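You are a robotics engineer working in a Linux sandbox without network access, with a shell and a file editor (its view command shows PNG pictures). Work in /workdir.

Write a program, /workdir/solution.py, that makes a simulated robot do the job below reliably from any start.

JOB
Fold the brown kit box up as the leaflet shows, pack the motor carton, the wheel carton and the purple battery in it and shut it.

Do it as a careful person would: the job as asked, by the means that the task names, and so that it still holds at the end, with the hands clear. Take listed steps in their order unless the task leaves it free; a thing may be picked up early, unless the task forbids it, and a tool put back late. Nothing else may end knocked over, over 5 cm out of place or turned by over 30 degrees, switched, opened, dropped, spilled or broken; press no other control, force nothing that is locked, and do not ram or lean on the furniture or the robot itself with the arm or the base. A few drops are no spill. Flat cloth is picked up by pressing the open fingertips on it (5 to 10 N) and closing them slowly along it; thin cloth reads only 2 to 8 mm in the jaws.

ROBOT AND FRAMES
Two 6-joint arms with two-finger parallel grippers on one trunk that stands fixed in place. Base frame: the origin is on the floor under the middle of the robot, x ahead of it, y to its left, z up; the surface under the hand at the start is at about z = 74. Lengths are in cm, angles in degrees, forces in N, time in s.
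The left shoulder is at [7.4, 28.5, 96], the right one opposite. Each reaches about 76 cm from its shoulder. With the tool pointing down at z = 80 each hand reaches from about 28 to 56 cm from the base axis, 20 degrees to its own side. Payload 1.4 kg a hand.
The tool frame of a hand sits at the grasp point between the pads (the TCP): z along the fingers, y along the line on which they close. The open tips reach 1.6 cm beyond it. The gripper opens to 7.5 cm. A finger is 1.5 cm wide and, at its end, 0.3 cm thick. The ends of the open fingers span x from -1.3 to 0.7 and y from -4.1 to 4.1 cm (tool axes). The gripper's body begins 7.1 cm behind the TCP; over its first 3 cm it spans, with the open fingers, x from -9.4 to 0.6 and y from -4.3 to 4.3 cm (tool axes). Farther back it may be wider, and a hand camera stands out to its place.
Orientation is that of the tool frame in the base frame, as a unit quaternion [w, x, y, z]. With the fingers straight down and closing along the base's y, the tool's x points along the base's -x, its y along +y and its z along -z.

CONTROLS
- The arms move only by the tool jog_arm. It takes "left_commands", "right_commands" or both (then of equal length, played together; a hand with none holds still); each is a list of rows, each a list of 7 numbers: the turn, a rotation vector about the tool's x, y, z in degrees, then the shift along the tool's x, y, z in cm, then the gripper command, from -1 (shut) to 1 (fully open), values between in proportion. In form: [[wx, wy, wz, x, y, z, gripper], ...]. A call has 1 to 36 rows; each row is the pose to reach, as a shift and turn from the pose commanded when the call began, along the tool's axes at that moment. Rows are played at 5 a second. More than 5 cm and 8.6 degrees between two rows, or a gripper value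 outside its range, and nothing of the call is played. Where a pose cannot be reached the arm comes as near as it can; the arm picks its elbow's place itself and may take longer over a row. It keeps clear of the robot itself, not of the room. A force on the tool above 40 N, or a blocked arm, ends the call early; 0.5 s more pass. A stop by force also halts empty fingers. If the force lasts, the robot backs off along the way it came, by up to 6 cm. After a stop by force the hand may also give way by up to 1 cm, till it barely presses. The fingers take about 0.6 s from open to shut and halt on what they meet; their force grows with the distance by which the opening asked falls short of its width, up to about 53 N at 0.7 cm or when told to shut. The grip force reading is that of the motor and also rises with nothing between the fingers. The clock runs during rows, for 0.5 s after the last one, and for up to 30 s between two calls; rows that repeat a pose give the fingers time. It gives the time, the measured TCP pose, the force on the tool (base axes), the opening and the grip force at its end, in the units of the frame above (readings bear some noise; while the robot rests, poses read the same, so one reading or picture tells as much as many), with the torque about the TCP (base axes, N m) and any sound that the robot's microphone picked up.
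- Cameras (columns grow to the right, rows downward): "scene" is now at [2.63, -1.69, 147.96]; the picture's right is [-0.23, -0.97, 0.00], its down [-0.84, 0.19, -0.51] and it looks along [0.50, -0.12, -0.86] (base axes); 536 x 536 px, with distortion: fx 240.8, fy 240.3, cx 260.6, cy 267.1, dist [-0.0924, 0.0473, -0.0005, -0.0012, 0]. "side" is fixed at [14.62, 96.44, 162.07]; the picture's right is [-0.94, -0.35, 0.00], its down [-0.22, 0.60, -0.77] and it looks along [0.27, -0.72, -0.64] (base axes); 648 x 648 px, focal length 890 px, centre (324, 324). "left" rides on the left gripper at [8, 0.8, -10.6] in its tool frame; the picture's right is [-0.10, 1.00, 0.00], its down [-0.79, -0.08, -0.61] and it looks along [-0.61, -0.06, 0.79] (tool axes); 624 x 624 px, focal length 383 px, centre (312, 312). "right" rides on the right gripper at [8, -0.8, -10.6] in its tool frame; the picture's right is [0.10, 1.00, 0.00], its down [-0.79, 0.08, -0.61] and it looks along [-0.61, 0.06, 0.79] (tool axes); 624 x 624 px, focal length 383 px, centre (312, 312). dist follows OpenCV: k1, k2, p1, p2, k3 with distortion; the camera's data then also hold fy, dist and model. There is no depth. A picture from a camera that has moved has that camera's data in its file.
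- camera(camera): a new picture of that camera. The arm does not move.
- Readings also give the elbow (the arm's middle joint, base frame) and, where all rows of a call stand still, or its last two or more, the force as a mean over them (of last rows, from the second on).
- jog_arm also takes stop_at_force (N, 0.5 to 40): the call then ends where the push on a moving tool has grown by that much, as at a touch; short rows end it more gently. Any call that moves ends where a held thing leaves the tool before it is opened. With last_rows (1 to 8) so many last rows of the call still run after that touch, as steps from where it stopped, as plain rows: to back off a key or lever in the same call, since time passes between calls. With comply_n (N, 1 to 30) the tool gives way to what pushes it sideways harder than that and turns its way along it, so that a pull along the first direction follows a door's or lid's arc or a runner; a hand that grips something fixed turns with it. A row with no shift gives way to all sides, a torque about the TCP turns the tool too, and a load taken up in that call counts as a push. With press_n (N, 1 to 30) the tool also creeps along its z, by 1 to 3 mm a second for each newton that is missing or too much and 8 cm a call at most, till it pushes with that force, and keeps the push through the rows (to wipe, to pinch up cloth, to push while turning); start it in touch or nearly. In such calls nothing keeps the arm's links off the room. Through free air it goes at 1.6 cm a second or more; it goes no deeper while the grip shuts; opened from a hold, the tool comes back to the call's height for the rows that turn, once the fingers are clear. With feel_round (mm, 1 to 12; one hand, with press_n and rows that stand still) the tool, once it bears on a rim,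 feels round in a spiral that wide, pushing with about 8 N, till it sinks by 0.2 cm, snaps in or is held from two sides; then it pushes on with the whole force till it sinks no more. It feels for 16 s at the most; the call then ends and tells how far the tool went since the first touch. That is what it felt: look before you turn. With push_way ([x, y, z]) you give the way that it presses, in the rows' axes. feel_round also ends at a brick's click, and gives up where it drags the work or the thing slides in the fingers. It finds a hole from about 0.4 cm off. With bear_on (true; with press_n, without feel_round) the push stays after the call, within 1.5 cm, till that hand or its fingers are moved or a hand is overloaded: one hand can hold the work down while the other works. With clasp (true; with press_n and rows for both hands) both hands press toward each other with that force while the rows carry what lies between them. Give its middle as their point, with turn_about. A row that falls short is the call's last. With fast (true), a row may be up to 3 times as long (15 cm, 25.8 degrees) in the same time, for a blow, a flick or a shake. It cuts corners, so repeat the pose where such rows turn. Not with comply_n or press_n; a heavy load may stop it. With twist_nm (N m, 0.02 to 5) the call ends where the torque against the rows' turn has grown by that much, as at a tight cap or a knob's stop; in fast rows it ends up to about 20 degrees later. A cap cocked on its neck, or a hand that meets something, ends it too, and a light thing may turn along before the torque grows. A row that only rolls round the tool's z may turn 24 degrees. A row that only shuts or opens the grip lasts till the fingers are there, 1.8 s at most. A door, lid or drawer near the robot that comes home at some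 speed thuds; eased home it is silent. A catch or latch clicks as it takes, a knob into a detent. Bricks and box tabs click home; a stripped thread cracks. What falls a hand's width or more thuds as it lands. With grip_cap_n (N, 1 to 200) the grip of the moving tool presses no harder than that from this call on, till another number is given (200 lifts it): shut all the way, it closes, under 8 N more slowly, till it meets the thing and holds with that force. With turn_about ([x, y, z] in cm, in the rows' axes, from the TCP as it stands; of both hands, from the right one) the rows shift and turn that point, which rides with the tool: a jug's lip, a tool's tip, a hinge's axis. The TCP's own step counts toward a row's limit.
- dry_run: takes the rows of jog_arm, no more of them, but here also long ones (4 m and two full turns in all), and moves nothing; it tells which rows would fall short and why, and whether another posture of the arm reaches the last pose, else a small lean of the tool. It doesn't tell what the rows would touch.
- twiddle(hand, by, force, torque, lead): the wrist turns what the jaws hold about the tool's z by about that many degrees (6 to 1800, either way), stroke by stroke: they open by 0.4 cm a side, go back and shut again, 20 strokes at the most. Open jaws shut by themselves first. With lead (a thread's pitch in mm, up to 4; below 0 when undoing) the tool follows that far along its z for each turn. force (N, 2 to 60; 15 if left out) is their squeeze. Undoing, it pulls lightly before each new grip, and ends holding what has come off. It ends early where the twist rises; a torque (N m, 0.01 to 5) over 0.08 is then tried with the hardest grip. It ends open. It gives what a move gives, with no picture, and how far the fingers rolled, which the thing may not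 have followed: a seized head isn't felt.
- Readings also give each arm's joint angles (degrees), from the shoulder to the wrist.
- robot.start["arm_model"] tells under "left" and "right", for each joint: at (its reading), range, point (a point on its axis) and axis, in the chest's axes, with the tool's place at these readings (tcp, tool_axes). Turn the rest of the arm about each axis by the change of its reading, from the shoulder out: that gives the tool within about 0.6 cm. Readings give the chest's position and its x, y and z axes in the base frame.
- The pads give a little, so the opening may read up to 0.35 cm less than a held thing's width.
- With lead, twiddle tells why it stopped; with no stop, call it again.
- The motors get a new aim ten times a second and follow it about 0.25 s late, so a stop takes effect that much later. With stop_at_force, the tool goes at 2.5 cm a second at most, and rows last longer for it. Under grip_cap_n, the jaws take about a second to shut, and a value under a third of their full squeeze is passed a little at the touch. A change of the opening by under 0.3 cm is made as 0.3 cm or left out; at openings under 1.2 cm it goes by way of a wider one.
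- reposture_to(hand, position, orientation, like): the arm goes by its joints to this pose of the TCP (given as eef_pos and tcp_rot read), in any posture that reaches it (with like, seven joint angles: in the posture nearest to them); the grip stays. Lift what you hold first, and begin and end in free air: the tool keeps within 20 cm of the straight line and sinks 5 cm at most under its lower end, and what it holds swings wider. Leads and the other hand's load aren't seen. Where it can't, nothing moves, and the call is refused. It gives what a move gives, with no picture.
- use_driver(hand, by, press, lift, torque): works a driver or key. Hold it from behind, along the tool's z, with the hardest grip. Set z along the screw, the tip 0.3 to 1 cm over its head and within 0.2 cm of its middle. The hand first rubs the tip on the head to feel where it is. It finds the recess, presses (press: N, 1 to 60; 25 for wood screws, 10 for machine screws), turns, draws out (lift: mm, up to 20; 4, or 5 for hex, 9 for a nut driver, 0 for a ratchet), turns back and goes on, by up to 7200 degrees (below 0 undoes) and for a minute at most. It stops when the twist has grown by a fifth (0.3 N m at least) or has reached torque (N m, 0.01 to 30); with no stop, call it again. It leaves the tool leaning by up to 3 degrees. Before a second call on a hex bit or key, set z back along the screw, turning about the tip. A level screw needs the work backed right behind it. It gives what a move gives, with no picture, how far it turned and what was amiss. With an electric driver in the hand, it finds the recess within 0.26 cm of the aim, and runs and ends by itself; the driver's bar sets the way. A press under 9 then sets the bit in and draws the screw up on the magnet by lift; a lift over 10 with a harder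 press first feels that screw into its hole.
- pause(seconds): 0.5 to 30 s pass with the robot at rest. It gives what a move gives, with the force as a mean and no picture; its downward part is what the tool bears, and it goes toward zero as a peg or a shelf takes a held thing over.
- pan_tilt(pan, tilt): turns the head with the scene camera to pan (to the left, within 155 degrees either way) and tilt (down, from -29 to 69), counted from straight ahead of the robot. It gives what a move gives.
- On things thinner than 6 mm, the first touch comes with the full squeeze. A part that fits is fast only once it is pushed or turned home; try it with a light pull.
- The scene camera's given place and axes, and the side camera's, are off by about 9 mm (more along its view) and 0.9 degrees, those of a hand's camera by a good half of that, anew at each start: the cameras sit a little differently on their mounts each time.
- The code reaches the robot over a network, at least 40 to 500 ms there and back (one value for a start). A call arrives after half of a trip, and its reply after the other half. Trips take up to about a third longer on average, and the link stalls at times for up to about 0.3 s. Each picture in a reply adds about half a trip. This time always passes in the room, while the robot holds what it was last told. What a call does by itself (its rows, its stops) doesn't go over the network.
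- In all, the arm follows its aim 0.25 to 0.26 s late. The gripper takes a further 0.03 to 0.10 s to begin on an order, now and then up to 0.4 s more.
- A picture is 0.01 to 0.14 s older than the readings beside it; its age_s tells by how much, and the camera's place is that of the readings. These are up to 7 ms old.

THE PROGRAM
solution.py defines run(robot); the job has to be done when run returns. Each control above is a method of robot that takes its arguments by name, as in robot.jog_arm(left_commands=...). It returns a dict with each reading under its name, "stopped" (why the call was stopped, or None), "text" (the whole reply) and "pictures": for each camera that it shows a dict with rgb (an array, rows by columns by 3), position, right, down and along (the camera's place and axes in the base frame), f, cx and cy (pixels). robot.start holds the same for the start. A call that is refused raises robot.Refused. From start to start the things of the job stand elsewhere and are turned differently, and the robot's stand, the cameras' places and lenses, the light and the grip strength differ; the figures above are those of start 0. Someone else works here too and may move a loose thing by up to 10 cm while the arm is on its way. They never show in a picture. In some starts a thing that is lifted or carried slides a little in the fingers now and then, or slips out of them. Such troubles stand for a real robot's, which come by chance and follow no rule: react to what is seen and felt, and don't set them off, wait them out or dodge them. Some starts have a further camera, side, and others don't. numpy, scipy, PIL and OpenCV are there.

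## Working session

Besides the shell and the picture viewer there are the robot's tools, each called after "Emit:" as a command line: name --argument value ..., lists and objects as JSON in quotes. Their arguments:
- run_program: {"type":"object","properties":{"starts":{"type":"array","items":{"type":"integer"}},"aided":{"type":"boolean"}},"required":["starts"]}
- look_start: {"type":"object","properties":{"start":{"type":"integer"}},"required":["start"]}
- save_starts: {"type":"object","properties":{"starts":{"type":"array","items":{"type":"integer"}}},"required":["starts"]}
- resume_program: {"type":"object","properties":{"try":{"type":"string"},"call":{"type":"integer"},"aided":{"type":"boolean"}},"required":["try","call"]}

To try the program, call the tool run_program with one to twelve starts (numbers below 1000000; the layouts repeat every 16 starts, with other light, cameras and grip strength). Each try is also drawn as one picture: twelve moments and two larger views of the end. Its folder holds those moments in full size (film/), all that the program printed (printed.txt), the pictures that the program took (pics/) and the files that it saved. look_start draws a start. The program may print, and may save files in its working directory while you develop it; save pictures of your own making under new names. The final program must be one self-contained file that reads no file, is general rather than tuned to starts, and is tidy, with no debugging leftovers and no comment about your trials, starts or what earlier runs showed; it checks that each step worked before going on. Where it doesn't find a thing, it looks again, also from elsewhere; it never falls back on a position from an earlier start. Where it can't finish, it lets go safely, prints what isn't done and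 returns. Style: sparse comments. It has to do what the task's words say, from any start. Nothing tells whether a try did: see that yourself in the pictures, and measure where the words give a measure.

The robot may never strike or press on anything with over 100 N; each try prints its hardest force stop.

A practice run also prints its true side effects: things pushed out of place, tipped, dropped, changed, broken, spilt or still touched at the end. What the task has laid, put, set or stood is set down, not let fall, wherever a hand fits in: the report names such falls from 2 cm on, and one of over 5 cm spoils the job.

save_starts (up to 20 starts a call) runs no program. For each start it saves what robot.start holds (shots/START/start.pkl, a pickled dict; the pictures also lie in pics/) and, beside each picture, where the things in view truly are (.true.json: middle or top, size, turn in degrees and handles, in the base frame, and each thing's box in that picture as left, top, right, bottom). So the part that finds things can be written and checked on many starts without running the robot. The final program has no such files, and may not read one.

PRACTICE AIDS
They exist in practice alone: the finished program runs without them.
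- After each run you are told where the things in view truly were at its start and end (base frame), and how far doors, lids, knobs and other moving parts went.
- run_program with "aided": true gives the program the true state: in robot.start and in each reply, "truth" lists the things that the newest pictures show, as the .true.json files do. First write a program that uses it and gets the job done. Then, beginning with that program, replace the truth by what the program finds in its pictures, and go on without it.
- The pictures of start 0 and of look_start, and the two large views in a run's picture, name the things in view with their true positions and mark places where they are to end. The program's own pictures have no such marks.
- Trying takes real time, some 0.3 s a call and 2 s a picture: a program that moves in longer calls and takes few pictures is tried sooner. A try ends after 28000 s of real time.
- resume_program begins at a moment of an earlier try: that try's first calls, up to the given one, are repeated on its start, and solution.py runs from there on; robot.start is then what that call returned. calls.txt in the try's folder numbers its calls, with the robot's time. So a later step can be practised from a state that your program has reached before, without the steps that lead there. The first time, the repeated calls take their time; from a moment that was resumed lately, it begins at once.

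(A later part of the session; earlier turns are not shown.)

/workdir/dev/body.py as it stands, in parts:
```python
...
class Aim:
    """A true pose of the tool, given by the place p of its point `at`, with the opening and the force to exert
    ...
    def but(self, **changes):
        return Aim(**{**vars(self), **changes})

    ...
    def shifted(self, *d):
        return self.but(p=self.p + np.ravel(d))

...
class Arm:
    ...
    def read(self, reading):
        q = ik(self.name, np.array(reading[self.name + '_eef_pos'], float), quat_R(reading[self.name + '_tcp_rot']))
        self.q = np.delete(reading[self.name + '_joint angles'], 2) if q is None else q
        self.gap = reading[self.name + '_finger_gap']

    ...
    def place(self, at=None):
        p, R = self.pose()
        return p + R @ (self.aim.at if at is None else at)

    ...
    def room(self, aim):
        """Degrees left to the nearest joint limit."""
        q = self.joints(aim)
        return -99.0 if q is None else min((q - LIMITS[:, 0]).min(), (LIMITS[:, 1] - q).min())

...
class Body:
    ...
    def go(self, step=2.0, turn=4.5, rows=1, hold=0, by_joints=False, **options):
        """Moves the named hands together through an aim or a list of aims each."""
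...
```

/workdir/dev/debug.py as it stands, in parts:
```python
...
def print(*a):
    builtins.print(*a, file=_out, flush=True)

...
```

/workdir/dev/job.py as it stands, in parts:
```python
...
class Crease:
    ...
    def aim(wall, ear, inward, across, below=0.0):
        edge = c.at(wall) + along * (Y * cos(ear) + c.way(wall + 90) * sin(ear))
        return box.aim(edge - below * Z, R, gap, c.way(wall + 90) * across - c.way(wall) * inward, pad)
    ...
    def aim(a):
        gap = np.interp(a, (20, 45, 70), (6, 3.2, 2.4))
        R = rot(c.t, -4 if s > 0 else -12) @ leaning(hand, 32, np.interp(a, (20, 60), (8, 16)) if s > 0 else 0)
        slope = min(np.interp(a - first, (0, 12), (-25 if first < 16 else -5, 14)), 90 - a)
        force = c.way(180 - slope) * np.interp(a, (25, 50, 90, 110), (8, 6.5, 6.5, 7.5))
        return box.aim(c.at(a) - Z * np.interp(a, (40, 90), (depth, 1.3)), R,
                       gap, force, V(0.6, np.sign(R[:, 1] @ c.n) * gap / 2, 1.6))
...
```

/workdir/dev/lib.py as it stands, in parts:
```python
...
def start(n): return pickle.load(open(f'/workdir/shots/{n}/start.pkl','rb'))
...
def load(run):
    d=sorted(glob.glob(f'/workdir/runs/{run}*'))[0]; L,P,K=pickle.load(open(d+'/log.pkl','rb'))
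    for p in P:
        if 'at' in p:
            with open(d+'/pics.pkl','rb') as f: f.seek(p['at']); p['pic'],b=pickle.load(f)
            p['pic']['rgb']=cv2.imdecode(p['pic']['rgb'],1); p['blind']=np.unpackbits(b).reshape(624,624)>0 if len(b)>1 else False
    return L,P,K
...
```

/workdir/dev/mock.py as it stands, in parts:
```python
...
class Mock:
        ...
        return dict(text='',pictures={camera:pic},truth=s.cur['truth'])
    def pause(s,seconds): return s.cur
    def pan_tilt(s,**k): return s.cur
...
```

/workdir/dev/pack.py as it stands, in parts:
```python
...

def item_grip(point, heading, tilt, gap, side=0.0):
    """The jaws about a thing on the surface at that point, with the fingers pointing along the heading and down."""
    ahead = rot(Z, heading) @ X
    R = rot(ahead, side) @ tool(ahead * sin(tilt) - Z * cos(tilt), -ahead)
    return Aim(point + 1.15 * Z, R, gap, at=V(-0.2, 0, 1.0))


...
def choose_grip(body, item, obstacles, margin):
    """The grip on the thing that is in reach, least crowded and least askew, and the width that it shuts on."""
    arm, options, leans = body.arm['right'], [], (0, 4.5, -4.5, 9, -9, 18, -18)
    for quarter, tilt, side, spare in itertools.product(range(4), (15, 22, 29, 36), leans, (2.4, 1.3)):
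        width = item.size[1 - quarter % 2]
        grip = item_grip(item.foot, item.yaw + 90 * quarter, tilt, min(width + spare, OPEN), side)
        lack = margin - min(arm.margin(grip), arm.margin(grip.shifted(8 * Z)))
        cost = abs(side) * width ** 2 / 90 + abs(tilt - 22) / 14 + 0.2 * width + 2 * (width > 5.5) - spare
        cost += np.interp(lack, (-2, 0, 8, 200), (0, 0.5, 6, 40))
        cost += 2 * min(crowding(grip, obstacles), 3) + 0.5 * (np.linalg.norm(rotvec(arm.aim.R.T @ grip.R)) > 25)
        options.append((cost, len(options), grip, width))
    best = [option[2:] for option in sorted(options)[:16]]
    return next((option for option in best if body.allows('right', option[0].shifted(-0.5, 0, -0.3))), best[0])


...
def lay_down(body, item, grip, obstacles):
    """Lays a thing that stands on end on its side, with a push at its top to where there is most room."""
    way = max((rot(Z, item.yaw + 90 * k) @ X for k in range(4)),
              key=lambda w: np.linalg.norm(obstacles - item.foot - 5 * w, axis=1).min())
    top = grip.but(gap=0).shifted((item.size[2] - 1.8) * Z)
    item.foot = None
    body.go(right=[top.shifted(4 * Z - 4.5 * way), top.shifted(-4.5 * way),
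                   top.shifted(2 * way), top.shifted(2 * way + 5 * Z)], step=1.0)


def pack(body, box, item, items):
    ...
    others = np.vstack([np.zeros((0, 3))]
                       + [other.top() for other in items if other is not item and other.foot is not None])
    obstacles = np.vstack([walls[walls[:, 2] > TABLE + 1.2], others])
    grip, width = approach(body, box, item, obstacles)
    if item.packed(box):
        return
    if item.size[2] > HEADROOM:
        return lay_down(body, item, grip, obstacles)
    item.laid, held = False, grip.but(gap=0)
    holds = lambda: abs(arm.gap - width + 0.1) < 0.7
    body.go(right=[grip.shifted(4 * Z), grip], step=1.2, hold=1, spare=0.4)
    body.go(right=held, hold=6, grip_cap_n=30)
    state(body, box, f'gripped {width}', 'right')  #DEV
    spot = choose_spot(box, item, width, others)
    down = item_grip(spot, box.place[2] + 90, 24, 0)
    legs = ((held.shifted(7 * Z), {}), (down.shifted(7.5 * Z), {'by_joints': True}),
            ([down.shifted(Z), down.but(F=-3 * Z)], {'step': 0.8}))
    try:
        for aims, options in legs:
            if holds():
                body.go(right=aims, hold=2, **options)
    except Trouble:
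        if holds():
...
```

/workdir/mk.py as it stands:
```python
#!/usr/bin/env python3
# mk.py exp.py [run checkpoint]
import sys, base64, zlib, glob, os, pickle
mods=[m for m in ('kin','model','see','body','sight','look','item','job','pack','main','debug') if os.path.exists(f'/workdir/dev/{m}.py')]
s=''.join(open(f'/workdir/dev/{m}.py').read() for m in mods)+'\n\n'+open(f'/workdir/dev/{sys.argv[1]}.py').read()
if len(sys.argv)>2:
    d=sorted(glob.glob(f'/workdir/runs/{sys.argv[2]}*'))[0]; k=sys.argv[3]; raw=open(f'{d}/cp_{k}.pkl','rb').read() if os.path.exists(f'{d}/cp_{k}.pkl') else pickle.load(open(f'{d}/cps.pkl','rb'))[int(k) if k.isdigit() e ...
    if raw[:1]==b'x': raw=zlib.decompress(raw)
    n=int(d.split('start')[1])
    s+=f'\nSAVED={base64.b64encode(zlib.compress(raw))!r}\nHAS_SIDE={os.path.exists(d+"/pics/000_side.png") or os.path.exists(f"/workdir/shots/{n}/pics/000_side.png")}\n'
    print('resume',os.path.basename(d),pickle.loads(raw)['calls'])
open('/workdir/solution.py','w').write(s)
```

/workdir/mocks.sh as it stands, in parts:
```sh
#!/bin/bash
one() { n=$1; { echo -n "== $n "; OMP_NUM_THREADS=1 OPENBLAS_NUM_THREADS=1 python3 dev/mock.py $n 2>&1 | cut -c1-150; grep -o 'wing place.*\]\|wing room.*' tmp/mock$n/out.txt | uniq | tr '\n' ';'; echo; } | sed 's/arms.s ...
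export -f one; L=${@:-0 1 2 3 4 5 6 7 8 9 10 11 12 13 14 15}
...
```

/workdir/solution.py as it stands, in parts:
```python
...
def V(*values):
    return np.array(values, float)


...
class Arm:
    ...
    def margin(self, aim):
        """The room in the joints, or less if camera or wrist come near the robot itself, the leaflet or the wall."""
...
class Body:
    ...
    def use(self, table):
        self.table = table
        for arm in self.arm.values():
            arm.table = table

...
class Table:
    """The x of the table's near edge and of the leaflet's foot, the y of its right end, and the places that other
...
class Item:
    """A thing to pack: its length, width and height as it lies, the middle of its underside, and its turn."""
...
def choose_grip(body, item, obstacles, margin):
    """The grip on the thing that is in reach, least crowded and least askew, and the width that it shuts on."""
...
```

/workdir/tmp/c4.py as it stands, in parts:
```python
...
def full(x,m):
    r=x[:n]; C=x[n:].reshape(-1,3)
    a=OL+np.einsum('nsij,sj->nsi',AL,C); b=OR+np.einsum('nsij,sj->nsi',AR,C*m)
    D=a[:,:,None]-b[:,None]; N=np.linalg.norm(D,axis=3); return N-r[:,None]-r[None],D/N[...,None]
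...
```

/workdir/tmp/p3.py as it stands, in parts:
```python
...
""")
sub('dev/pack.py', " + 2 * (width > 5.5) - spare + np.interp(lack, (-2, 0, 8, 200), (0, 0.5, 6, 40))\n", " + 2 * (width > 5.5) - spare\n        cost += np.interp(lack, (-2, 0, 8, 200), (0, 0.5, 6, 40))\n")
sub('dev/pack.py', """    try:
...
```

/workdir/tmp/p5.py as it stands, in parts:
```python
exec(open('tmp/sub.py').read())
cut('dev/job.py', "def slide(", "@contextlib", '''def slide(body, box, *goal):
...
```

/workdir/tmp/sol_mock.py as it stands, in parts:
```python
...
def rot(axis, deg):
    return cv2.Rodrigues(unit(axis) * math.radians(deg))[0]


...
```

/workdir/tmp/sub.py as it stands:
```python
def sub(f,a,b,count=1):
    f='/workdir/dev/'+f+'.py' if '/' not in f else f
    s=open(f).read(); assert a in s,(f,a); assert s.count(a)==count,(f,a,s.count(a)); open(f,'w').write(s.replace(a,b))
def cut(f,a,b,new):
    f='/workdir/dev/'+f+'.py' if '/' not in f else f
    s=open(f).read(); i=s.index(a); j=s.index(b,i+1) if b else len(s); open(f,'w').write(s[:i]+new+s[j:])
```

Emit:
resume_program --try "142_start45" --call 381 --aided true

```text
start 45: the program ran to its end; ended at 1070 s after 98 calls; force stops 0; side effects: none; picture: runs/168_start45/film.png
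truly, at the start (base frame, cm): brown kit box middle [31.2, 11.1, 74.1], turned 12.0 degrees; motor carton middle [24.3, -20.2, 75.9], turned 25.0 degrees; brown kit box inside top [31.2, 11.3, 74.3], turned 12.0 degrees; wheel carton middle [27.2, -27.1, 75.6], turned 25.0 degrees; purple battery middle [30.2, -34.0, 75.2], turned 20.0 degrees; brown kit box front wall middle [33.5, 0.3, 74.1], turned to -0.0 degrees (shut 90.0, open 0.0); brown kit box left front ear middle [22.3, -2.2, 74.1], turned to -0.0 degrees (shut 90.0, open 0.0); brown kit box left side middle [19.9, 8.8, 74.1], turned to 0.0 degrees (shut 90.0, open 0.0); brown kit box wall top middle [34.1, -2.4, 74.1], turned to -0.0 degrees (shut 90.0, open 0.0); blue parts tray middle [27.2, -27.1, 74.6], turned 23.0 degrees; brown kit box inner wall middle [34.6, -5.0, 74.1], turned to 0.0 degrees (shut 90.0, open 0.0); brown kit box right front ear middle [44.9, 2.5, 74.1], turned to -0.0 degrees (shut 90.0, open 0.0); brown kit box back wall middle [29.0, 22.0, 74.1], turned to -0.0 degrees (shut 90.0, open 0.0); brown kit box left back ear middle [17.7, 19.5, 74.1], turned to 0.0 degrees (shut 90.0, open 0.0); brown kit box right side middle [42.6, 13.5, 74.1], turned to 0.0 degrees (shut 90.0, open 0.0); brown kit box right back ear middle [40.3, 24.3, 74.1], turned to 0.0 degrees (shut 90.0, open 0.0)
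truly, at the end (base frame, cm): brown kit box middle [39.4, 9.2, 74.1], turned -1.0 degrees; motor carton middle [23.4, -20.4, 75.9], turned 23.0 degrees; brown kit box inside top [39.4, 9.4, 74.3], turned -1.0 degrees; wheel carton middle [27.2, -27.1, 75.6], turned 25.0 degrees; purple battery middle [30.2, -34.0, 75.2], turned 20.0 degrees; brown kit box lid flap middle [40.0, 33.9, 88.7], turned to 72.9 degrees (shut 90.0, open 0.0); brown kit box left lid wing middle [31.3, 27.6, 83.4], turned to 95.4 degrees (shut 90.0, open 0.0); brown kit box lid middle [39.9, 28.3, 81.8], turned to 6.3 degrees (shut 90.0, open 0.0); brown kit box wall top middle [39.2, 0.8, 79.0], turned to 82.6 degrees (shut 90.0, open 0.0); brown kit box left front ear middle [32.9, 1.0, 76.6], turned to 89.6 degrees (shut 90.0, open 0.0); brown kit box front wall middle [39.2, 0.5, 76.6], turned to 89.4 degrees (shut 90.0, open 0.0); brown kit box inner wall middle [39.2, 1.2, 76.7], turned to 96.5 degrees (shut 90.0, open 0.0); brown kit box right lid wing middle [48.4, 27.2, 83.4], turned to 95.2 degrees (shut 90.0, open 0.0); brown kit box left side middle [30.2, 9.4, 76.6], turned to 89.0 degrees (shut 90.0, open 0.0); brown kit box left back ear middle [33.1, 17.7, 76.6], turned to 90.0 degrees (shut 90.0, open 0.0); brown kit box back wall middle [39.6, 19.9, 75.4], turned to 32.2 degrees (shut 90.0, open 0.0)
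truly, parts that move: brown kit box front wall turns from 90 (shut) to 0 (open) degrees: -0 at the start, -0 to 89.4 on the way, 89.4 at the end; brown kit box left front ear turns from 90 (shut) to 0 (open) degrees: -0 at the start, -0 to 89.6 on the way, 89.6 at the end; brown kit box left side turns from 90 (shut) to 0 (open) degrees: 0 at the start, 0 to 89 on the way, 89 at the end; brown kit box wall top turns from 90 (shut) to 0 (open) degrees: -0 at the start, -0 to 82.6 on the way, 82.6 at the end; brown kit box inner wall turns from 90 (shut) to 0 (open) degrees: 0 at the start, 0 to 96.5 on the way, 96.5 at the end; brown kit box right front ear turns from 90 (shut) to 0 (open) degrees: -0 at the start, -0 to -0 on the way, -0 at the end; brown kit box back wall turns from 90 (shut) to 0 (open) degrees: -0 at the start, -0 to 32.2 on the way, 32.2 at the end; brown kit box left back ear turns from 90 (shut) to 0 (open) degrees: 0 at the start, 0 to 90 on the way, 90 at the end
```

```bash
cd /workdir && grep -v "sight motor" runs/168_start45/out.txt | cut -c1-200 | head -70
```

```text
grip 393 6.2 z [-0.23  0.3  -0.92] y [-0.89 -0.44  0.08] margin 11
     3.4 miss 0.25 ez -0.23 pushed [0. 0. 0.] way [ 1.  1.  1. -1.  1.  1.] strain [-0.1 -0.5 -0.2  0.3  0.  -0.5]
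     2.6 miss 0.15 ez -0.24 pushed [0. 0. 0.] way [ 1.  1.  1. -1.  1.  1.] strain [-0.2 -0.6 -0.   0.3  0.  -0.6]
     1.9 miss 0.2 ez -0.15 pushed [0. 0. 0.] way [ 1.  1.  1. -1.  1.  1.] strain [-0.  -0.4 -0.   0.   0.  -0.5]
     1.2 miss 0.31 ez -0.12 pushed [0. 0. 0.] way [ 1.  1.  1. -1.  1.  1.] strain [-0.  -0.3 -0.1 -0.1 -0.  -0.7]
     0.6 miss 0.28 ez -0.19 pushed [0. 0. 0.] way [ 1.  1.  1. -1.  1.  1.] strain [ 0.  -0.6 -0.  -0.1  0.  -0.5]
   true miss 0.31 gap 6.26 tilt 0
grip 419 6.2 z [-0.27  0.41 -0.87] y [-0.9  -0.43  0.08] margin 12
     3.4 miss 0.14 ez -0.2 pushed [0. 0. 0.] way [ 1.   1.   1.  -1.   0.3  1. ] strain [ 0.1 -0.4 -0.1  0.3  0.1 -0.1]
     2.6 miss 0.22 ez -0.17 pushed [0. 0. 0.] way [ 1.   1.   1.  -1.   0.3  1. ] strain [ 0.1 -0.3 -0.3  0.2  0.1 -0.1]
     1.9 miss 0.23 ez -0.2 pushed [0. 0. 0.] way [ 1.   1.   1.  -1.   0.3  1. ] strain [ 0.1 -0.3 -0.3  0.3  0.1 -0.1]
     1.2 miss 0.24 ez -0.18 pushed [0. 0. 0.] way [ 1.   1.   1.  -1.   0.3  1. ] strain [ 0.1 -0.3 -0.3  0.3  0.1 -0.1]
     0.6 miss 0.3 ez -0.23 pushed [0. 0. 0.] way [ 1.   1.   1.  -1.   0.3  1. ] strain [ 0.1 -0.3 -0.5  0.5  0.1 -0.2]
   true miss 0.09 gap 6.25 tilt 0
grip 448 6.2 z [-0.28  0.4  -0.87] y [-0.89 -0.45  0.08] margin 11
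     3.4 miss 0.2 ez -0.19 pushed [0. 0. 0.] way [ 1.  1.  1. -1. -1.  1.] strain [ 0.1 -0.6  0.1 -0.2 -0.3 -0.1]
     0.6 miss 0.22 ez -0.11 pushed [-0.1  0.   0. ] way [ 1.  1.  1. -1. -1.  1.] strain [ 0.1 -0.6  0.4 -0.6 -0.3 -0.1]
   true miss 0.22 gap 6.26 tilt 0
grip 470 6.2 z [-0.27  0.41 -0.87] y [-0.91 -0.42  0.08] margin 10
     3.4 miss 0.23 ez -0.06 pushed [0. 0. 0.] way [ 1.  1.  1. -1. -1.  1.] strain [ 0.3 -0.3  0.  -0.3  0.  -0.1]
     0.6 miss 0.17 ez -0.15 pushed [0. 0. 0.] way [ 1.  1.  1. -1. -1.  1.] strain [ 0.2 -0.6  0.1 -0.1  0.  -0.2]
   true miss 0.18 gap 6.26 tilt 0
peak MB 121 cpu 4
```

```bash
cd /workdir && cat > tmp/ed.py <<'E'
exec(open('tmp/sub.py').read())
sub('dev/pack.py','''def item_grip(point, heading, tilt, gap, side=0.0):
    """The jaws about a thing on the surface at that point, with the fingers pointing along the heading and down."""
''','''def item_grip(item, foot, heading, tilt, gap, side=0.0):
    """The jaws about a thing that lies at that place, with the fingers pointing along the heading and down."""
''')
sub('dev/pack.py','Aim(point + 1.15 * Z, R,','Aim(foot + np.interp(item.size[2], (1.7, 3), (1.15, 1.7)) * Z, R,')
sub('dev/pack.py','item_grip(item.foot,','item_grip(item, item.foot,')
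sub('dev/pack.py','item_grip(spot,','item_grip(item, spot,')
sub('dev/pack.py','''    way = max((rot(Z, item.yaw + 90 * k) @ X for k in range(4)),
              key=lambda w: np.linalg.norm(obstacles - item.foot - 5 * w, axis=1).min())
    top = grip.but(gap=0).shifted((item.size[2] - 1.8) * Z)
''','''    room = lambda p: min(np.linalg.norm(obstacles - p, axis=1).min(), p[0] - body.table.edge, p[1] - body.table.end)
    way = max((rot(Z, item.yaw + 90 * k) @ X for k in range(4)), key=lambda w: room(item.foot + 5 * w))
    top = grip.but(p=item.foot + (item.size[2] - 0.5) * Z, gap=0)
''')
sub('dev/pack.py','''    body.go(right=[grip.shifted(4 * Z), grip], step=1.2, hold=1, spare=0.4)
    body.go(right=held, hold=6, grip_cap_n=30)
''','''    body.go(right=grip.shifted(4 * Z), step=1.2, hold=1)
    grip = grip.shifted(np.clip(arm.aim.p - arm.place(), -0.4, 0.4) * (1, 1, 0))
    held = grip.but(gap=0)
    body.go(right=[grip.shifted(3 * Z), grip], step=0.7, hold=1, spare=0.4)
    body.go(right=held, hold=6, grip_cap_n=30)
''')
sub('dev/pack.py','''    item.laid, held = False, grip.but(gap=0)
''','''    item.laid = False
''')
sub('dev/mock.py','''    def pause(s''','''    def dry_run(s,**k): return dict(text='every row is in reach', stopped=None)
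    def pause(s''')
E
python3 tmp/ed.py; ./mk.py e54; cat mocks.sh; ./mocks.sh 13 9 7 2>&1 | tail -20
```

```text
#!/bin/bash
one() { n=$1; { echo -n "== $n "; OMP_NUM_THREADS=1 OPENBLAS_NUM_THREADS=1 python3 dev/mock.py $n 2>&1 | cut -c1-150; grep -o 'wing place.*\]\|wing room.*' tmp/mock$n/out.txt | uniq | tr '\n' ';'; echo; } | sed 's/arms.sent.plate.table.joint.endlag.items//' > tmp/m_$n.txt; }
export -f one; L=${@:-0 1 2 3 4 5 6 7 8 9 10 11 12 13 14 15}
cp solution.py tmp/sol_mock.py; export SOL=/workdir/tmp/sol_mock.py
echo $L | tr ' ' '\n' | xargs -P 2 -I{} bash -c 'one {}'
for n in $L; do cat tmp/m_$n.txt; done > tmp/m.txt; grep -v '  near' tmp/m.txt | cut -c1-230
== 13 mock ok 878
wing place left [38.  6.  9. 10. 92.  0.];wing room [13, 10] 45 10;wing place right [ 38.   6.  18.   0. 111.  90.];wing room [5, 17] 0 10;
== 9 mock ok 883
wing place left [36.  6.  9. 10. 93.  0.];wing room [12, 9] 45 10;wing place right [ 36.   6.  18.   0. 111.  93.];wing room [6, 17] 0 10;
== 7 mock ok 851
wing place left [41.  6. 18. 10. 95.  0.];wing room [16, 15] 30 10;wing place right [ 41.   6.  18.   0. 112. 112.];wing room [5, 14] 0 10;
```

```bash
cd /workdir && sed -n 1,22p dev/mock.py && sed -n 53,90p dev/mock.py && python3 - <<'E'
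import json,glob,re
for n in range(16):
    T={}
    for f in glob.glob(f'/workdir/shots/{n}/pics/*.true.json')+glob.glob(f'/workdir/shots/{n}/*.true.json'):
        j=json.load(open(f)); j=j if isinstance(j,list) else j.get('things',j)
        for t in j: T[t['name']]=t
    print(n,[(k[:5],[round(x) for x in T[k]['centre'][:2]],T[k]['yaw']) for k in ('brown kit box','blue parts tray','motor carton','purple battery') if k in T])
E
```

```text
import sys, json, glob, os, runpy, pickle
sys.path.insert(0,'/workdir/dev')
from kin import *
import coll
class Mock:
    body=None
    class Refused(Exception): pass
    def __init__(s, n):
        s.start=pickle.load(open(f'/workdir/shots/{n}/start.pkl','rb'))
        T={}
        for f in glob.glob(f'/workdir/shots/{n}/pics/*.true.json'):
            for t in json.load(open(f))['things']: T[t['name']]=t
        if len(sys.argv)>4: T['brown kit box']['centre'][:2]=map(float,sys.argv[2:4]); T['brown kit box']['yaw']=float(sys.argv[4])
        s.start['truth']=list(T.values()); s.trace=[]; s.near={}
        t=T['blue parts tray']; g=np.array([(a,b,0) for a in np.arange(-5.75,6,.5) for b in np.arange(-12,12.1,.5)])@rot(Z,t['yaw']).T+t['centre']
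        far=[67,66,61,60.5,54,70,66,59.5,49,51,58,58.5,62,52,70,68][n%16]
        s.table=dict(edge=[26,27,26.5,22,22,31,30,22,22,22,22,22.3,22,22,29.5,24.5][n%16],end=[-50,-41,-43,-50,-41,-48,-44,-53,-48,-39,-54,-45,-50,-50,-44,-50][n%16],foot=np.where(abs(np.arange(-62,66,.5)-13)<22,far,999.),things=np.vstack([g[:,:2],[(far,y) for y in range(-8,36)]]))
        s.items=[T[k]['centre'] for k in ('motor carton','wheel carton','purple battery')]
        s.cur=dict(s.start,text='clock: 0'); s.P={h:(np.array(s.start[h+'_eef_pos']),quat_R(s.start[h+'_tcp_rot'])) for h in HANDS}
    def resume(s, body, T):
        s.cur['truth']=[t for t in T.values() if 'name' in t]
        for h,a in body.arm.items(): s.P[h]=fk(h,a.sent); s.put(h,*fk(h,a.q))
    def camera(s,camera):
        pic=dict(s.start['pictures'][camera]); pic['rgb']=pic['rgb'][:16,:16]
        if camera in HANDS: pic['position']=s.cur[camera+'_eef_pos']+quat_R(s.cur[camera+'_tcp_rot'])@V(7.96,.78*SIDE[camera],-10.67)
        return dict(text='',pictures={camera:pic},truth=s.cur['truth'])
    def dry_run(s,**k): return dict(text='every row is in reach', stopped=None)
    def pause(s,seconds): return s.cur
    def pan_tilt(s,**k): return s.cur
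if __name__=='__main__':
    os.makedirs(d:=f'/workdir/tmp/mock{sys.argv[1]}',exist_ok=True); os.chdir(d)
    m=Mock(int(sys.argv[1])); runpy.run_path(os.environ.get('SOL','/workdir/solution.py'))['run'](m); pickle.dump(m.trace,open('trace.pkl','wb'))
    bad=[l for l in open('out.txt') if 'FAILED' in l or 'cannot' in l or 'missed' in l or 'no room' in l or 'out of' in l][:3]
    print(bad or 'mock ok', round(m.cur['clock']))
    for k,v in m.near.items():
        if (v<(2,1.5,1,0.5,4,-18,0.5)).any(): print('  near',k,'arms/sent/plate/table/joint/endlag/items',v.round(1))
0 [('brown', [48, 5], 3.0), ('blue ', [49, -27], 137.0), ('motor', [44, -33], 139.0), ('purpl', [54, -22], 134.0)]
1 [('brown', [50, 18], 6.0), ('blue ', [52, -15], -68.0), ('motor', [59, -12], -66.0), ('purpl', [45, -17], -71.0)]
2 [('brown', [49, 17], 1.0), ('blue ', [50, -16], -2.0), ('motor', [50, -8], 0.0), ('purpl', [49, -23], -5.0)]
3 [('brown', [38, 10], 4.0), ('blue ', [40, -28], 6.0), ('motor', [40, -20], 8.0), ('purpl', [41, -35], 3.0)]
4 [('brown', [34, 10], -9.0), ('blue ', [39, -18], -109.0), ('motor', [46, -20], -107.0), ('purpl', [32, -15], -112.0)]
5 [('brown', [52, 9], 26.0), ('blue ', [60, -19], 78.0), ('motor', [53, -18], 80.0), ('purpl', [67, -21], 75.0)]
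6 [('brown', [48, 14], 9.0), ('blue ', [55, -19], -141.0), ('motor', [60, -25], -139.0), ('purpl', [50, -13], -144.0)]
7 [('brown', [40, 7], -10.0), ('blue ', [44, -33], -38.0), ('motor', [48, -27], -36.0), ('purpl', [39, -39], -41.0)]
8 [('brown', [34, 10], 4.0), ('blue ', [45, -19], -51.0), ('motor', [51, -14], -49.0), ('purpl', [40, -24], -54.0)]
9 [('brown', [32, 18], 15.0), ('blue ', [39, -17], 19.0), ('motor', [37, -10], 21.0), ('purpl', [42, -24], 16.0)]
10 [('brown', [39, 8], -8.0), ('blue ', [34, -26], -18.0), ('motor', [36, -19], -16.0), ('purpl', [31, -33], -21.0)]
11 [('brown', [39, 5], 9.0), ('blue ', [41, -22], -87.0), ('motor', [49, -22], -85.0), ('purpl', [34, -23], -90.0)]
12 [('brown', [36, 13], 23.0), ('blue ', [40, -27], -11.0), ('motor', [42, -20], -9.0), ('purpl', [39, -34], -14.0)]
13 [('brown', [31, 11], 12.0), ('blue ', [27, -27], 23.0), ('motor', [24, -20], 25.0), ('purpl', [30, -34], 20.0)]
14 [('brown', [50, 21], 25.0), ('blue ', [51, -15], 101.0), ('motor', [44, -16], 103.0), ('purpl', [59, -13], 98.0)]
15 [('brown', [44, 9], 148.0), ('blue ', [49, -35], -46.0), ('motor', [54, -30], -44.0), ('purpl', [44, -40], -49.0)]
```

```bash
cd /workdir && cat > tmp/gripmap.py <<'E'
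import runpy,pickle,os,numpy as np
os.makedirs('/workdir/tmp/gm',exist_ok=True); os.chdir('/workdir/tmp/gm')
G=runpy.run_path('/workdir/solution.py'); globals().update(G)
class R: start=pickle.load(open('/workdir/shots/0/start.pkl','rb'))
body=Body(R); body.allows=lambda h,a:True; arm=body.arm['right']
for name in ('motor carton',):
  for x in (21,24,28,34,45,58,64,68,72):
    line=[]
    for y in (-6,-14,-22,-30,-38,-45):
        t=Table.__new__(Table); vars(t).update(edge=19,end=min(y-7,-41),foot=np.full(len(Table.ys),200.),things=np.zeros((0,2))); body.use(t)
        ms=[];w=0
        for yaw in range(0,180,30):
            it=Item(name); it.foot=V(x,y,74.3); it.yaw=yaw
            g,width=choose_grip(body,it,np.zeros((0,3)),10); ms.append(min(arm.margin(g),arm.margin(g.shifted(8*Z)))); w+=width>5.5
        line.append(f'{min(ms):4.0f}/{w}')
    print(x,*line,flush=True)
E
time OMP_NUM_THREADS=1 python3 tmp/gripmap.py
```

```text
Traceback (most recent call last):
  File "/workdir/tmp/gripmap.py", line 16, in <module>
    print(x,*line,flush=True)
    ~~~~~^^^^^^^^^^^^^^^^^^^^
TypeError: print() got an unexpected keyword argument 'flush'

real	0m4.216s
user	0m4.131s
sys	0m0.076s
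```

```bash
cd /workdir && sed -i 's/print(x,\*line,flush=True)/__import__("builtins").print(x,*line,flush=True)/' tmp/gripmap.py && time OMP_NUM_THREADS=1 python3 tmp/gripmap.py
```

```text
21  -12/0  -12/0  -12/0  -12/0  -12/0  -12/0
24   10/3    8/2  -12/2  -12/1  -12/2    6/2
28   12/2   12/3   12/3    6/3   10/3   12/3
34   12/0   12/0   12/0   12/1   11/0   11/0
45   22/0   16/0   28/0   20/1   10/0   11/0
58   15/0   14/0   15/0   14/1   11/1   11/0
64    3/2   10/1   10/0   10/0   10/1    9/1
68 -149/0    4/2    3/2    9/2    3/2    6/2
72 -149/0 -149/0 -149/0 -149/0 -149/0 -149/0
real	0m26.930s
user	0m26.860s
sys	0m0.064s
```

```bash
cd /workdir && cat > tmp/ed.py <<'E'
exec(open('tmp/sub.py').read())
sub('dev/pack.py','(0, 4.5, -4.5, 9, -9, 18, -18)','(0, 4.5, -4.5, 9, -9, 18, -18, 27, -27)')
sub('dev/pack.py','(15, 22, 29, 36), leans','(1, 8, 15, 22, 29, 36), leans')
sub('dev/pack.py','np.interp(lack, (-2, 0, 8, 200), (0, 0.5, 6, 40))','np.interp(lack, (-2, 0, 8, 16, 200), (0, 0.5, 6, 20, 60))')
sub('dev/pack.py','abs(tilt - 22) / 14 + 0.2 * width','(tilt - 22) ** 2 / 120 + 0.2 * width')
E
python3 tmp/ed.py; ./mk.py e54; sed -i 's/line.append(f.*/line.append(f"{min(ms):4.0f}/{w}/{max(sd):2.0f}/{min(tl):2.0f}")/; s/ms=\[\];w=0/ms=[];w=0;sd=[];tl=[]/; s/w+=width>5.5/w+=width>5.5; sd.append(abs(np.degrees(np.arcsin(g.R[2,1])))); tl.append(np.degrees(np.arcsin(-g.R[2,0])))/; s/(21,24,28,34,45,58,64,68,72)/(21,22.5,24,28,34,45,58,64,68,70)/' tmp/gripmap.py;  time OMP_NUM_THREADS=1 python3 tmp/gripmap.py
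```

```text
21    1/1    1/2    1/2    1/3    1/3    1/2
24   10/2   10/2    6/2    2/3    6/3    6/2
28   12/2   12/3   12/3   10/3   10/3   12/3
34   12/0   12/0   12/0   10/0   11/0   11/0
45   22/0   16/0   28/0   10/0   10/0   11/0
58   15/0   14/0   15/0   12/0   11/1   11/0
64    8/0   19/0   11/0   10/0   11/1   10/0
68 -149/0    7/0    9/0    9/0    8/0    7/1
72 -149/0 -149/0 -149/0 -149/0 -149/0 -149/0sed: -e expression #1, char 48: unknown option to 's'

real	0m51.157s
user	0m51.065s
sys	0m0.060s
```

```bash
cd /workdir && cat > tmp/ed.py <<'E'
exec(open('tmp/sub.py').read())
sub('dev/pack.py','''        cost = abs(side) * width ** 2 / 90 + (tilt - 22) ** 2 / 120 + 0.2 * width + 2 * (width > 5.5) - spare
''','''        cost = abs(side) * width ** 2 / 90 + 2.5 * (abs(side) > 20) + (tilt - 22) ** 2 / 120
        cost += 0.2 * width + 2 * (width > 5.5) - spare
''')
sub('dev/mock.py',"        s.table=dict(edge=[26,","        far=float(os.environ.get('FAR',far))\n        s.table=dict(edge=float(os.environ.get('EDGE',0)) or [26,")
E
python3 tmp/ed.py; ./mk.py e54; cp solution.py tmp/sol_mock.py; export SOL=/workdir/tmp/sol_mock.py OMP_NUM_THREADS=1 OPENBLAS_NUM_THREADS=1; sed -n 26,52p dev/mock.py; (FAR=46 python3 dev/mock.py 13 29 11 10 | cut -c1-150 > tmp/a.txt; FAR=47 python3 dev/mock.py 8 30 10 0 | cut -c1-150 >> tmp/a.txt) & (EDGE=34 FAR=72 python3 dev/mock.py 14 54 20 25 | cut -c1-150 > tmp/b.txt; EDGE=36 FAR=74 python3 dev/mock.py 5 56 9 20 | cut -c1-150 >> tmp/b.txt); wait; cat tmp/a.txt tmp/b.txt | sed 's/arms.sent.plate.table.joint.endlag.items//'
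```

```text
        s.P[hand]=np.array(position),quat_R(orientation); s.put(hand,*s.P[hand]); return dict(s.cur)
    def jog_arm(s, left_commands=None, right_commands=None, **kw):
        if 'part' not in sys._getframe(3).f_locals: return dict(s.cur)
        part=sys._getframe(3).f_locals['part']; hands=sys._getframe(3).f_locals['hands']; body=sys._getframe(3).f_locals['self']
        f=sys._getframe(3); 
        while f.f_code.co_name in ('play','go','swing','<lambda>','push','land','leave'): f=f.f_back
        for row in part:
            Q={h:(row[hands.index(h)][0],row[hands.index(h)][2]) if h in hands else (body.arm[h].sent,body.arm[h].aim) for h in HANDS}
            A={h:ik(h,Q[h][1].tcp,Q[h][1].R) for h in HANDS}; g={h:Q[h][1].gap for h in HANDS}
            v=[coll.apart(A['left'],A['right'],*g.values()),coll.apart(Q['left'][0],Q['right'][0],*g.values()),min(min(coll.plate(h,A[h],g[h]),coll.plate(h,Q[h][0],g[h])) for h in HANDS),min(coll.floor(h,A[h],g[h]) for h in HANDS),min(body.arm[h].room(Q[h][1]) for h in HANDS),0,coll.items(A['right'],g['right'],s.items) if f.f_code.co_name not in ('pack','approach') else 9]
            k=f"""{f.f_globals['D'].step}/{f.f_code.co_name}:{f.f_lineno}:{f.f_locals.get("side",f.f_locals.get("name",""))}"""; s.near[k]=np.minimum(s.near.get(k,99),v)
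        off=np.max([abs(r[0]-body.arm[h].joints(r[2])) for row in part for h,r in zip(hands,row)],0); s.near[k][5]=min(s.near[k][5],-max(np.linalg.norm(rotvec(fk(h,r[0])[1].T@fk(h,body.arm[h].joints(r[2]))[1])) for h,r in zip(hands,part[-1])))
        if os.environ.get('OFF') and off.max()>9: print(sys._getframe(1).f_globals['D'].calls+1,k,off.round(0),np.max([np.linalg.norm(fk(h,r[0])[0]-fk(h,body.arm[h].joints(r[2]))[0]) for row in part for h,r in zip(hands,row)]).round(1))
        for row in part: s.trace.append({h:(dict(vars(row[hands.index(h)][2])) if h in hands else dict(vars(body.arm[h].aim))) for h in HANDS})
        for h,rows in (('left',left_commands),('right',right_commands)):
            if rows is None: continue
            assert 1<=len(rows)<=36
            p0,R0=s.P[h]; pp,Rp=p0,R0
            for row in rows:
                R=R0@turned(row[:3]); p=p0+R0@row[3:6]
                k=3 if kw.get('fast') else 1
                assert np.linalg.norm(p-pp)<=5*k and np.linalg.norm(rotvec(R.T@Rp))<=8.6*k, ('row too long',np.linalg.norm(p-pp),np.linalg.norm(rotvec(R.T@Rp)))
                pp,Rp=p,R
            s.P[h]=(p,R); s.put(h,*fk(h,body.arm[h].joints(part[-1][hands.index(h)][2]))); s.cur[h+'_finger_gap']=(rows[-1][6]+1)*3.75 or (f.f_locals['width'] if f.f_code.co_name=='pack' else 0.9 if h=='right' and (f.f_code.co_name=='holding' or s.cur[h+'_finger_gap']==0.9) else 0.2)
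        if f.f_code.co_name in ('shut_lid','press_lid') and 'left' in hands and part[-1][hands.index('left')][2].F[2]<-9: s.put('left',*fk('left',body.arm['left'].joints(part[-1][hands.index('left')][2].shifted(-1.5*Z))))
        s.cur['clock']+=len(part)*0.2+0.7
        if f.f_code.co_name=='seat_tabs': body.clicks=2
mock ok 883
  near drag/drag:1309:  [21.1 21.5 -0.2  5.6 35.6 -7.2 17.5]
  near start far side/start_far_side:1349:  [  6.    6.3   1.    2.5  20.6 -13.9  21.6]
  near start far side/start_far_side:1352:  [  8.1   4.7  -0.2   2.7  28.9 -13.9  23.8]
  near start far side/start_far_side:1355:  [ 7.9 10.3  1.   2.5 28.8 -1.1 23.8]
  near start far side/start_far_side:1358:  [  7.4   4.   -0.2   2.7  28.9 -13.9  23.8]
  near bend side right/bend_side:1438:right  [11.3 11.5 -0.1  2.5 15.7 -7.3 17.4]
  near bend side right/bend_side:1442:right  [11.3 11.5 -0.1  2.5 15.7 -0.7 17.4]
  near start near side/start_near_side:1472:  [12.5 12.6  0.8  6.  40.8 -8.7 13.2]
  near start near side/start_near_side:1474:  [  3.    8.1   0.8   6.   29.4 -13.5  13.2]
  near start near side/start_near_side:1476:  [  3.    8.1   0.8   6.   29.4 -13.5  13.2]
  near start near side/start_near_side:1477:  [ 8.   8.9  0.7  6.  42.7 -1.1 13.1]
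  near raise side left/raise_side:1382:left  [ 7.4  7.8  0.   2.7 24.2 -6.8 11.6]
  near raise side left/raise_side:1386:left  [ 9.1  7.4  0.7  2.7 39.4 -1.6 12.1]
  near raise side left/raise_side:1387:left  [10.5  9.7  0.7  2.7 39.4 -2.  12.1]
  near bend side left/bend_side:1438:left  [22.1 23.   1.8  0.2 17.3 -3.5 10.4]
  near bend side left/bend_side:1442:left  [22.1 23.   1.8  0.2 17.3 -3.6 10.4]
  near fold front ear left/swing_ear:1498:left front ear  [10.5 11.1  0.7  5.1 13.4 -1.6  3.7]
  near fold back ears/swing_ear:1498:left back ear  [13.9 14.9  0.6  5.7 13.5 -1.2 19. ]
  near raise back/take_flap:1692:  [29.3 29.5  3.3  5.5  2.6 -2.  11.7]
  near fold wing left/fold_wing:1784:left  [19.9 19.6  0.7  6.6  8.7 -0.7 10.4]
  near fold flap/lead_flap:1705:  [ 3.2  3.5  0.6  6.6 17.1 -3.4 17.1]
  near shut lid/shut_lid:1870:  [ 8.7  8.3 -0.3  8.4 25.6 -9.  13.5]
  near shut lid/press_lid:1884:  [ 8.8 10.1 -0.2  9.8 26.8 -6.3 16.1]
  near shut lid/press_lid:1888:  [  9.5  12.4  -1.4   9.4  27.2 -14.2  17.1]
  near shut lid/press_lid:1890:  [ 9.5  9.2 -0.6  9.4 27.8 -1.5 17.1]
mock ok 874
  near start far side/start_far_side:1349:  [  7.    7.    0.5   3.2  10.3 -13.2  13.8]
  near start far side/start_far_side:1352:  [  8.8   5.3  -0.4   3.2  33.9 -13.2  30.6]
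  near start far side/start_far_side:1358:  [  6.5   2.8  -0.4   3.2  33.9 -13.2  30.6]
  near raise side right/raise_side:1382:right  [  5.4   5.9   0.5   3.4  22.3 -11.8  21.4]
  near raise side right/raise_side:1384:right  [  2.4   4.4   0.5   3.4  39.2 -11.8  21.4]
  near raise side right/raise_side:1386:right  [ 4.5  6.4  0.5  3.4 45.3 -1.2 21.4]
  near raise side right/raise_side:1387:right  [ 6.   5.9  0.8  3.4 51.3 -1.7 21.4]
  near raise side right/take_views:1107:  [ 6.7  7.1  1.  10.7 46.2 -1.5 22.6]
  near bend side right/bend_side:1438:right  [11.3 11.5 -0.1  2.5 15.7 -7.3 21. ]
  near bend side right/bend_side:1442:right  [11.3 11.5 -0.1  2.5 15.7 -0.7 21. ]
  near start near side/start_near_side:1472:  [13.  13.   1.   5.9 40.6 -8.8 21.7]
  near start near side/start_near_side:1474:  [  3.1   8.3   0.9   5.9  30.6 -13.8  21.7]
  near start near side/start_near_side:1476:  [  3.1   8.3   1.    5.9  30.6 -13.8  21.7]
  near start near side/start_near_side:1477:  [ 8.4  9.3  0.9  5.9 42.4 -1.1 21.7]
  near raise side left/raise_side:1382:left  [ 7.4  7.9  0.4  2.7 24.1 -6.8 20.9]
  near raise side left/raise_side:1386:left  [ 9.1  7.4  1.   2.7 39.2 -1.5 20.1]
  near raise side left/raise_side:1387:left  [10.7  9.7  1.   2.7 39.2 -2.  21. ]
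  near bend side left/bend_side:1438:left  [22.8 23.1  2.5  0.2 17.8 -3.4 12.6]
  near bend side left/bend_side:1442:left  [22.8 23.4  2.7  0.2 17.8 -3.8 12.6]
  near fold front ear left/swing_ear:1498:left front ear  [10.5 11.   0.8  5.2 14.5 -1.7 15.3]
  near fold front ear right/swing_ear:1498:right front ear  [11.5 12.  18.6  1.7 39.4 -1.9 -0.9]
  near fold front ear right/swing_ear:1499:right front ear  [ 3.8  3.5 19.5  2.4 39.5 -2.1 -0.5]
  near raise back/take_flap:1692:  [29.3 29.5  3.8  5.5  3.  -2.  11.4]
  near fold wing left/fold_wing:1784:left  [19.8 19.6  1.   6.6  8.8 -0.7 11.8]
  near fold flap/lead_flap:1705:  [ 3.9  4.6  0.8  6.6 14.9 -3.4 16.7]
  near shut lid/shut_lid:1870:  [ 8.7  8.3  0.2  8.4 26.7 -9.1 13. ]
  near shut lid/press_lid:1884:  [ 8.8 10.1  0.3  9.8 27.9 -6.3 15.5]
  near shut lid/press_lid:1888:  [  9.5  12.4  -0.9   9.4  28.3 -14.2  17.1]
  near shut lid/press_lid:1890:  [ 9.5  9.2 -0.1  9.4 28.9 -1.5 17.1]
mock ok 912
  near start far side/start_far_side:1349:  [  1.6   1.5   7.4   2.9   4.1 -14.3  21.2]
  near bend side left/bend_side:1438:left  [20.2 21.  10.5  0.2 13.3 -4.4  8.9]
  near bend side left/bend_side:1442:left  [20.2 21.  10.5  0.2 13.3 -3.5  8.9]
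  near fold front ear right/swing_ear:1498:right front ear  [11.8 11.9 26.8  3.   4.7 -0.7 -0.3]
  near fold front ear right/swing_ear:1499:right front ear  [ 5.5  5.3 24.   3.2  4.3 -1.2 -0.1]
mock ok 869
  near bend side left/bend_side:1438:left  [20.3 21.  10.5  0.2 16.3 -4.3 11.8]
  near bend side left/bend_side:1442:left  [20.3 21.  10.5  0.2 16.3 -3.5 11.8]
```

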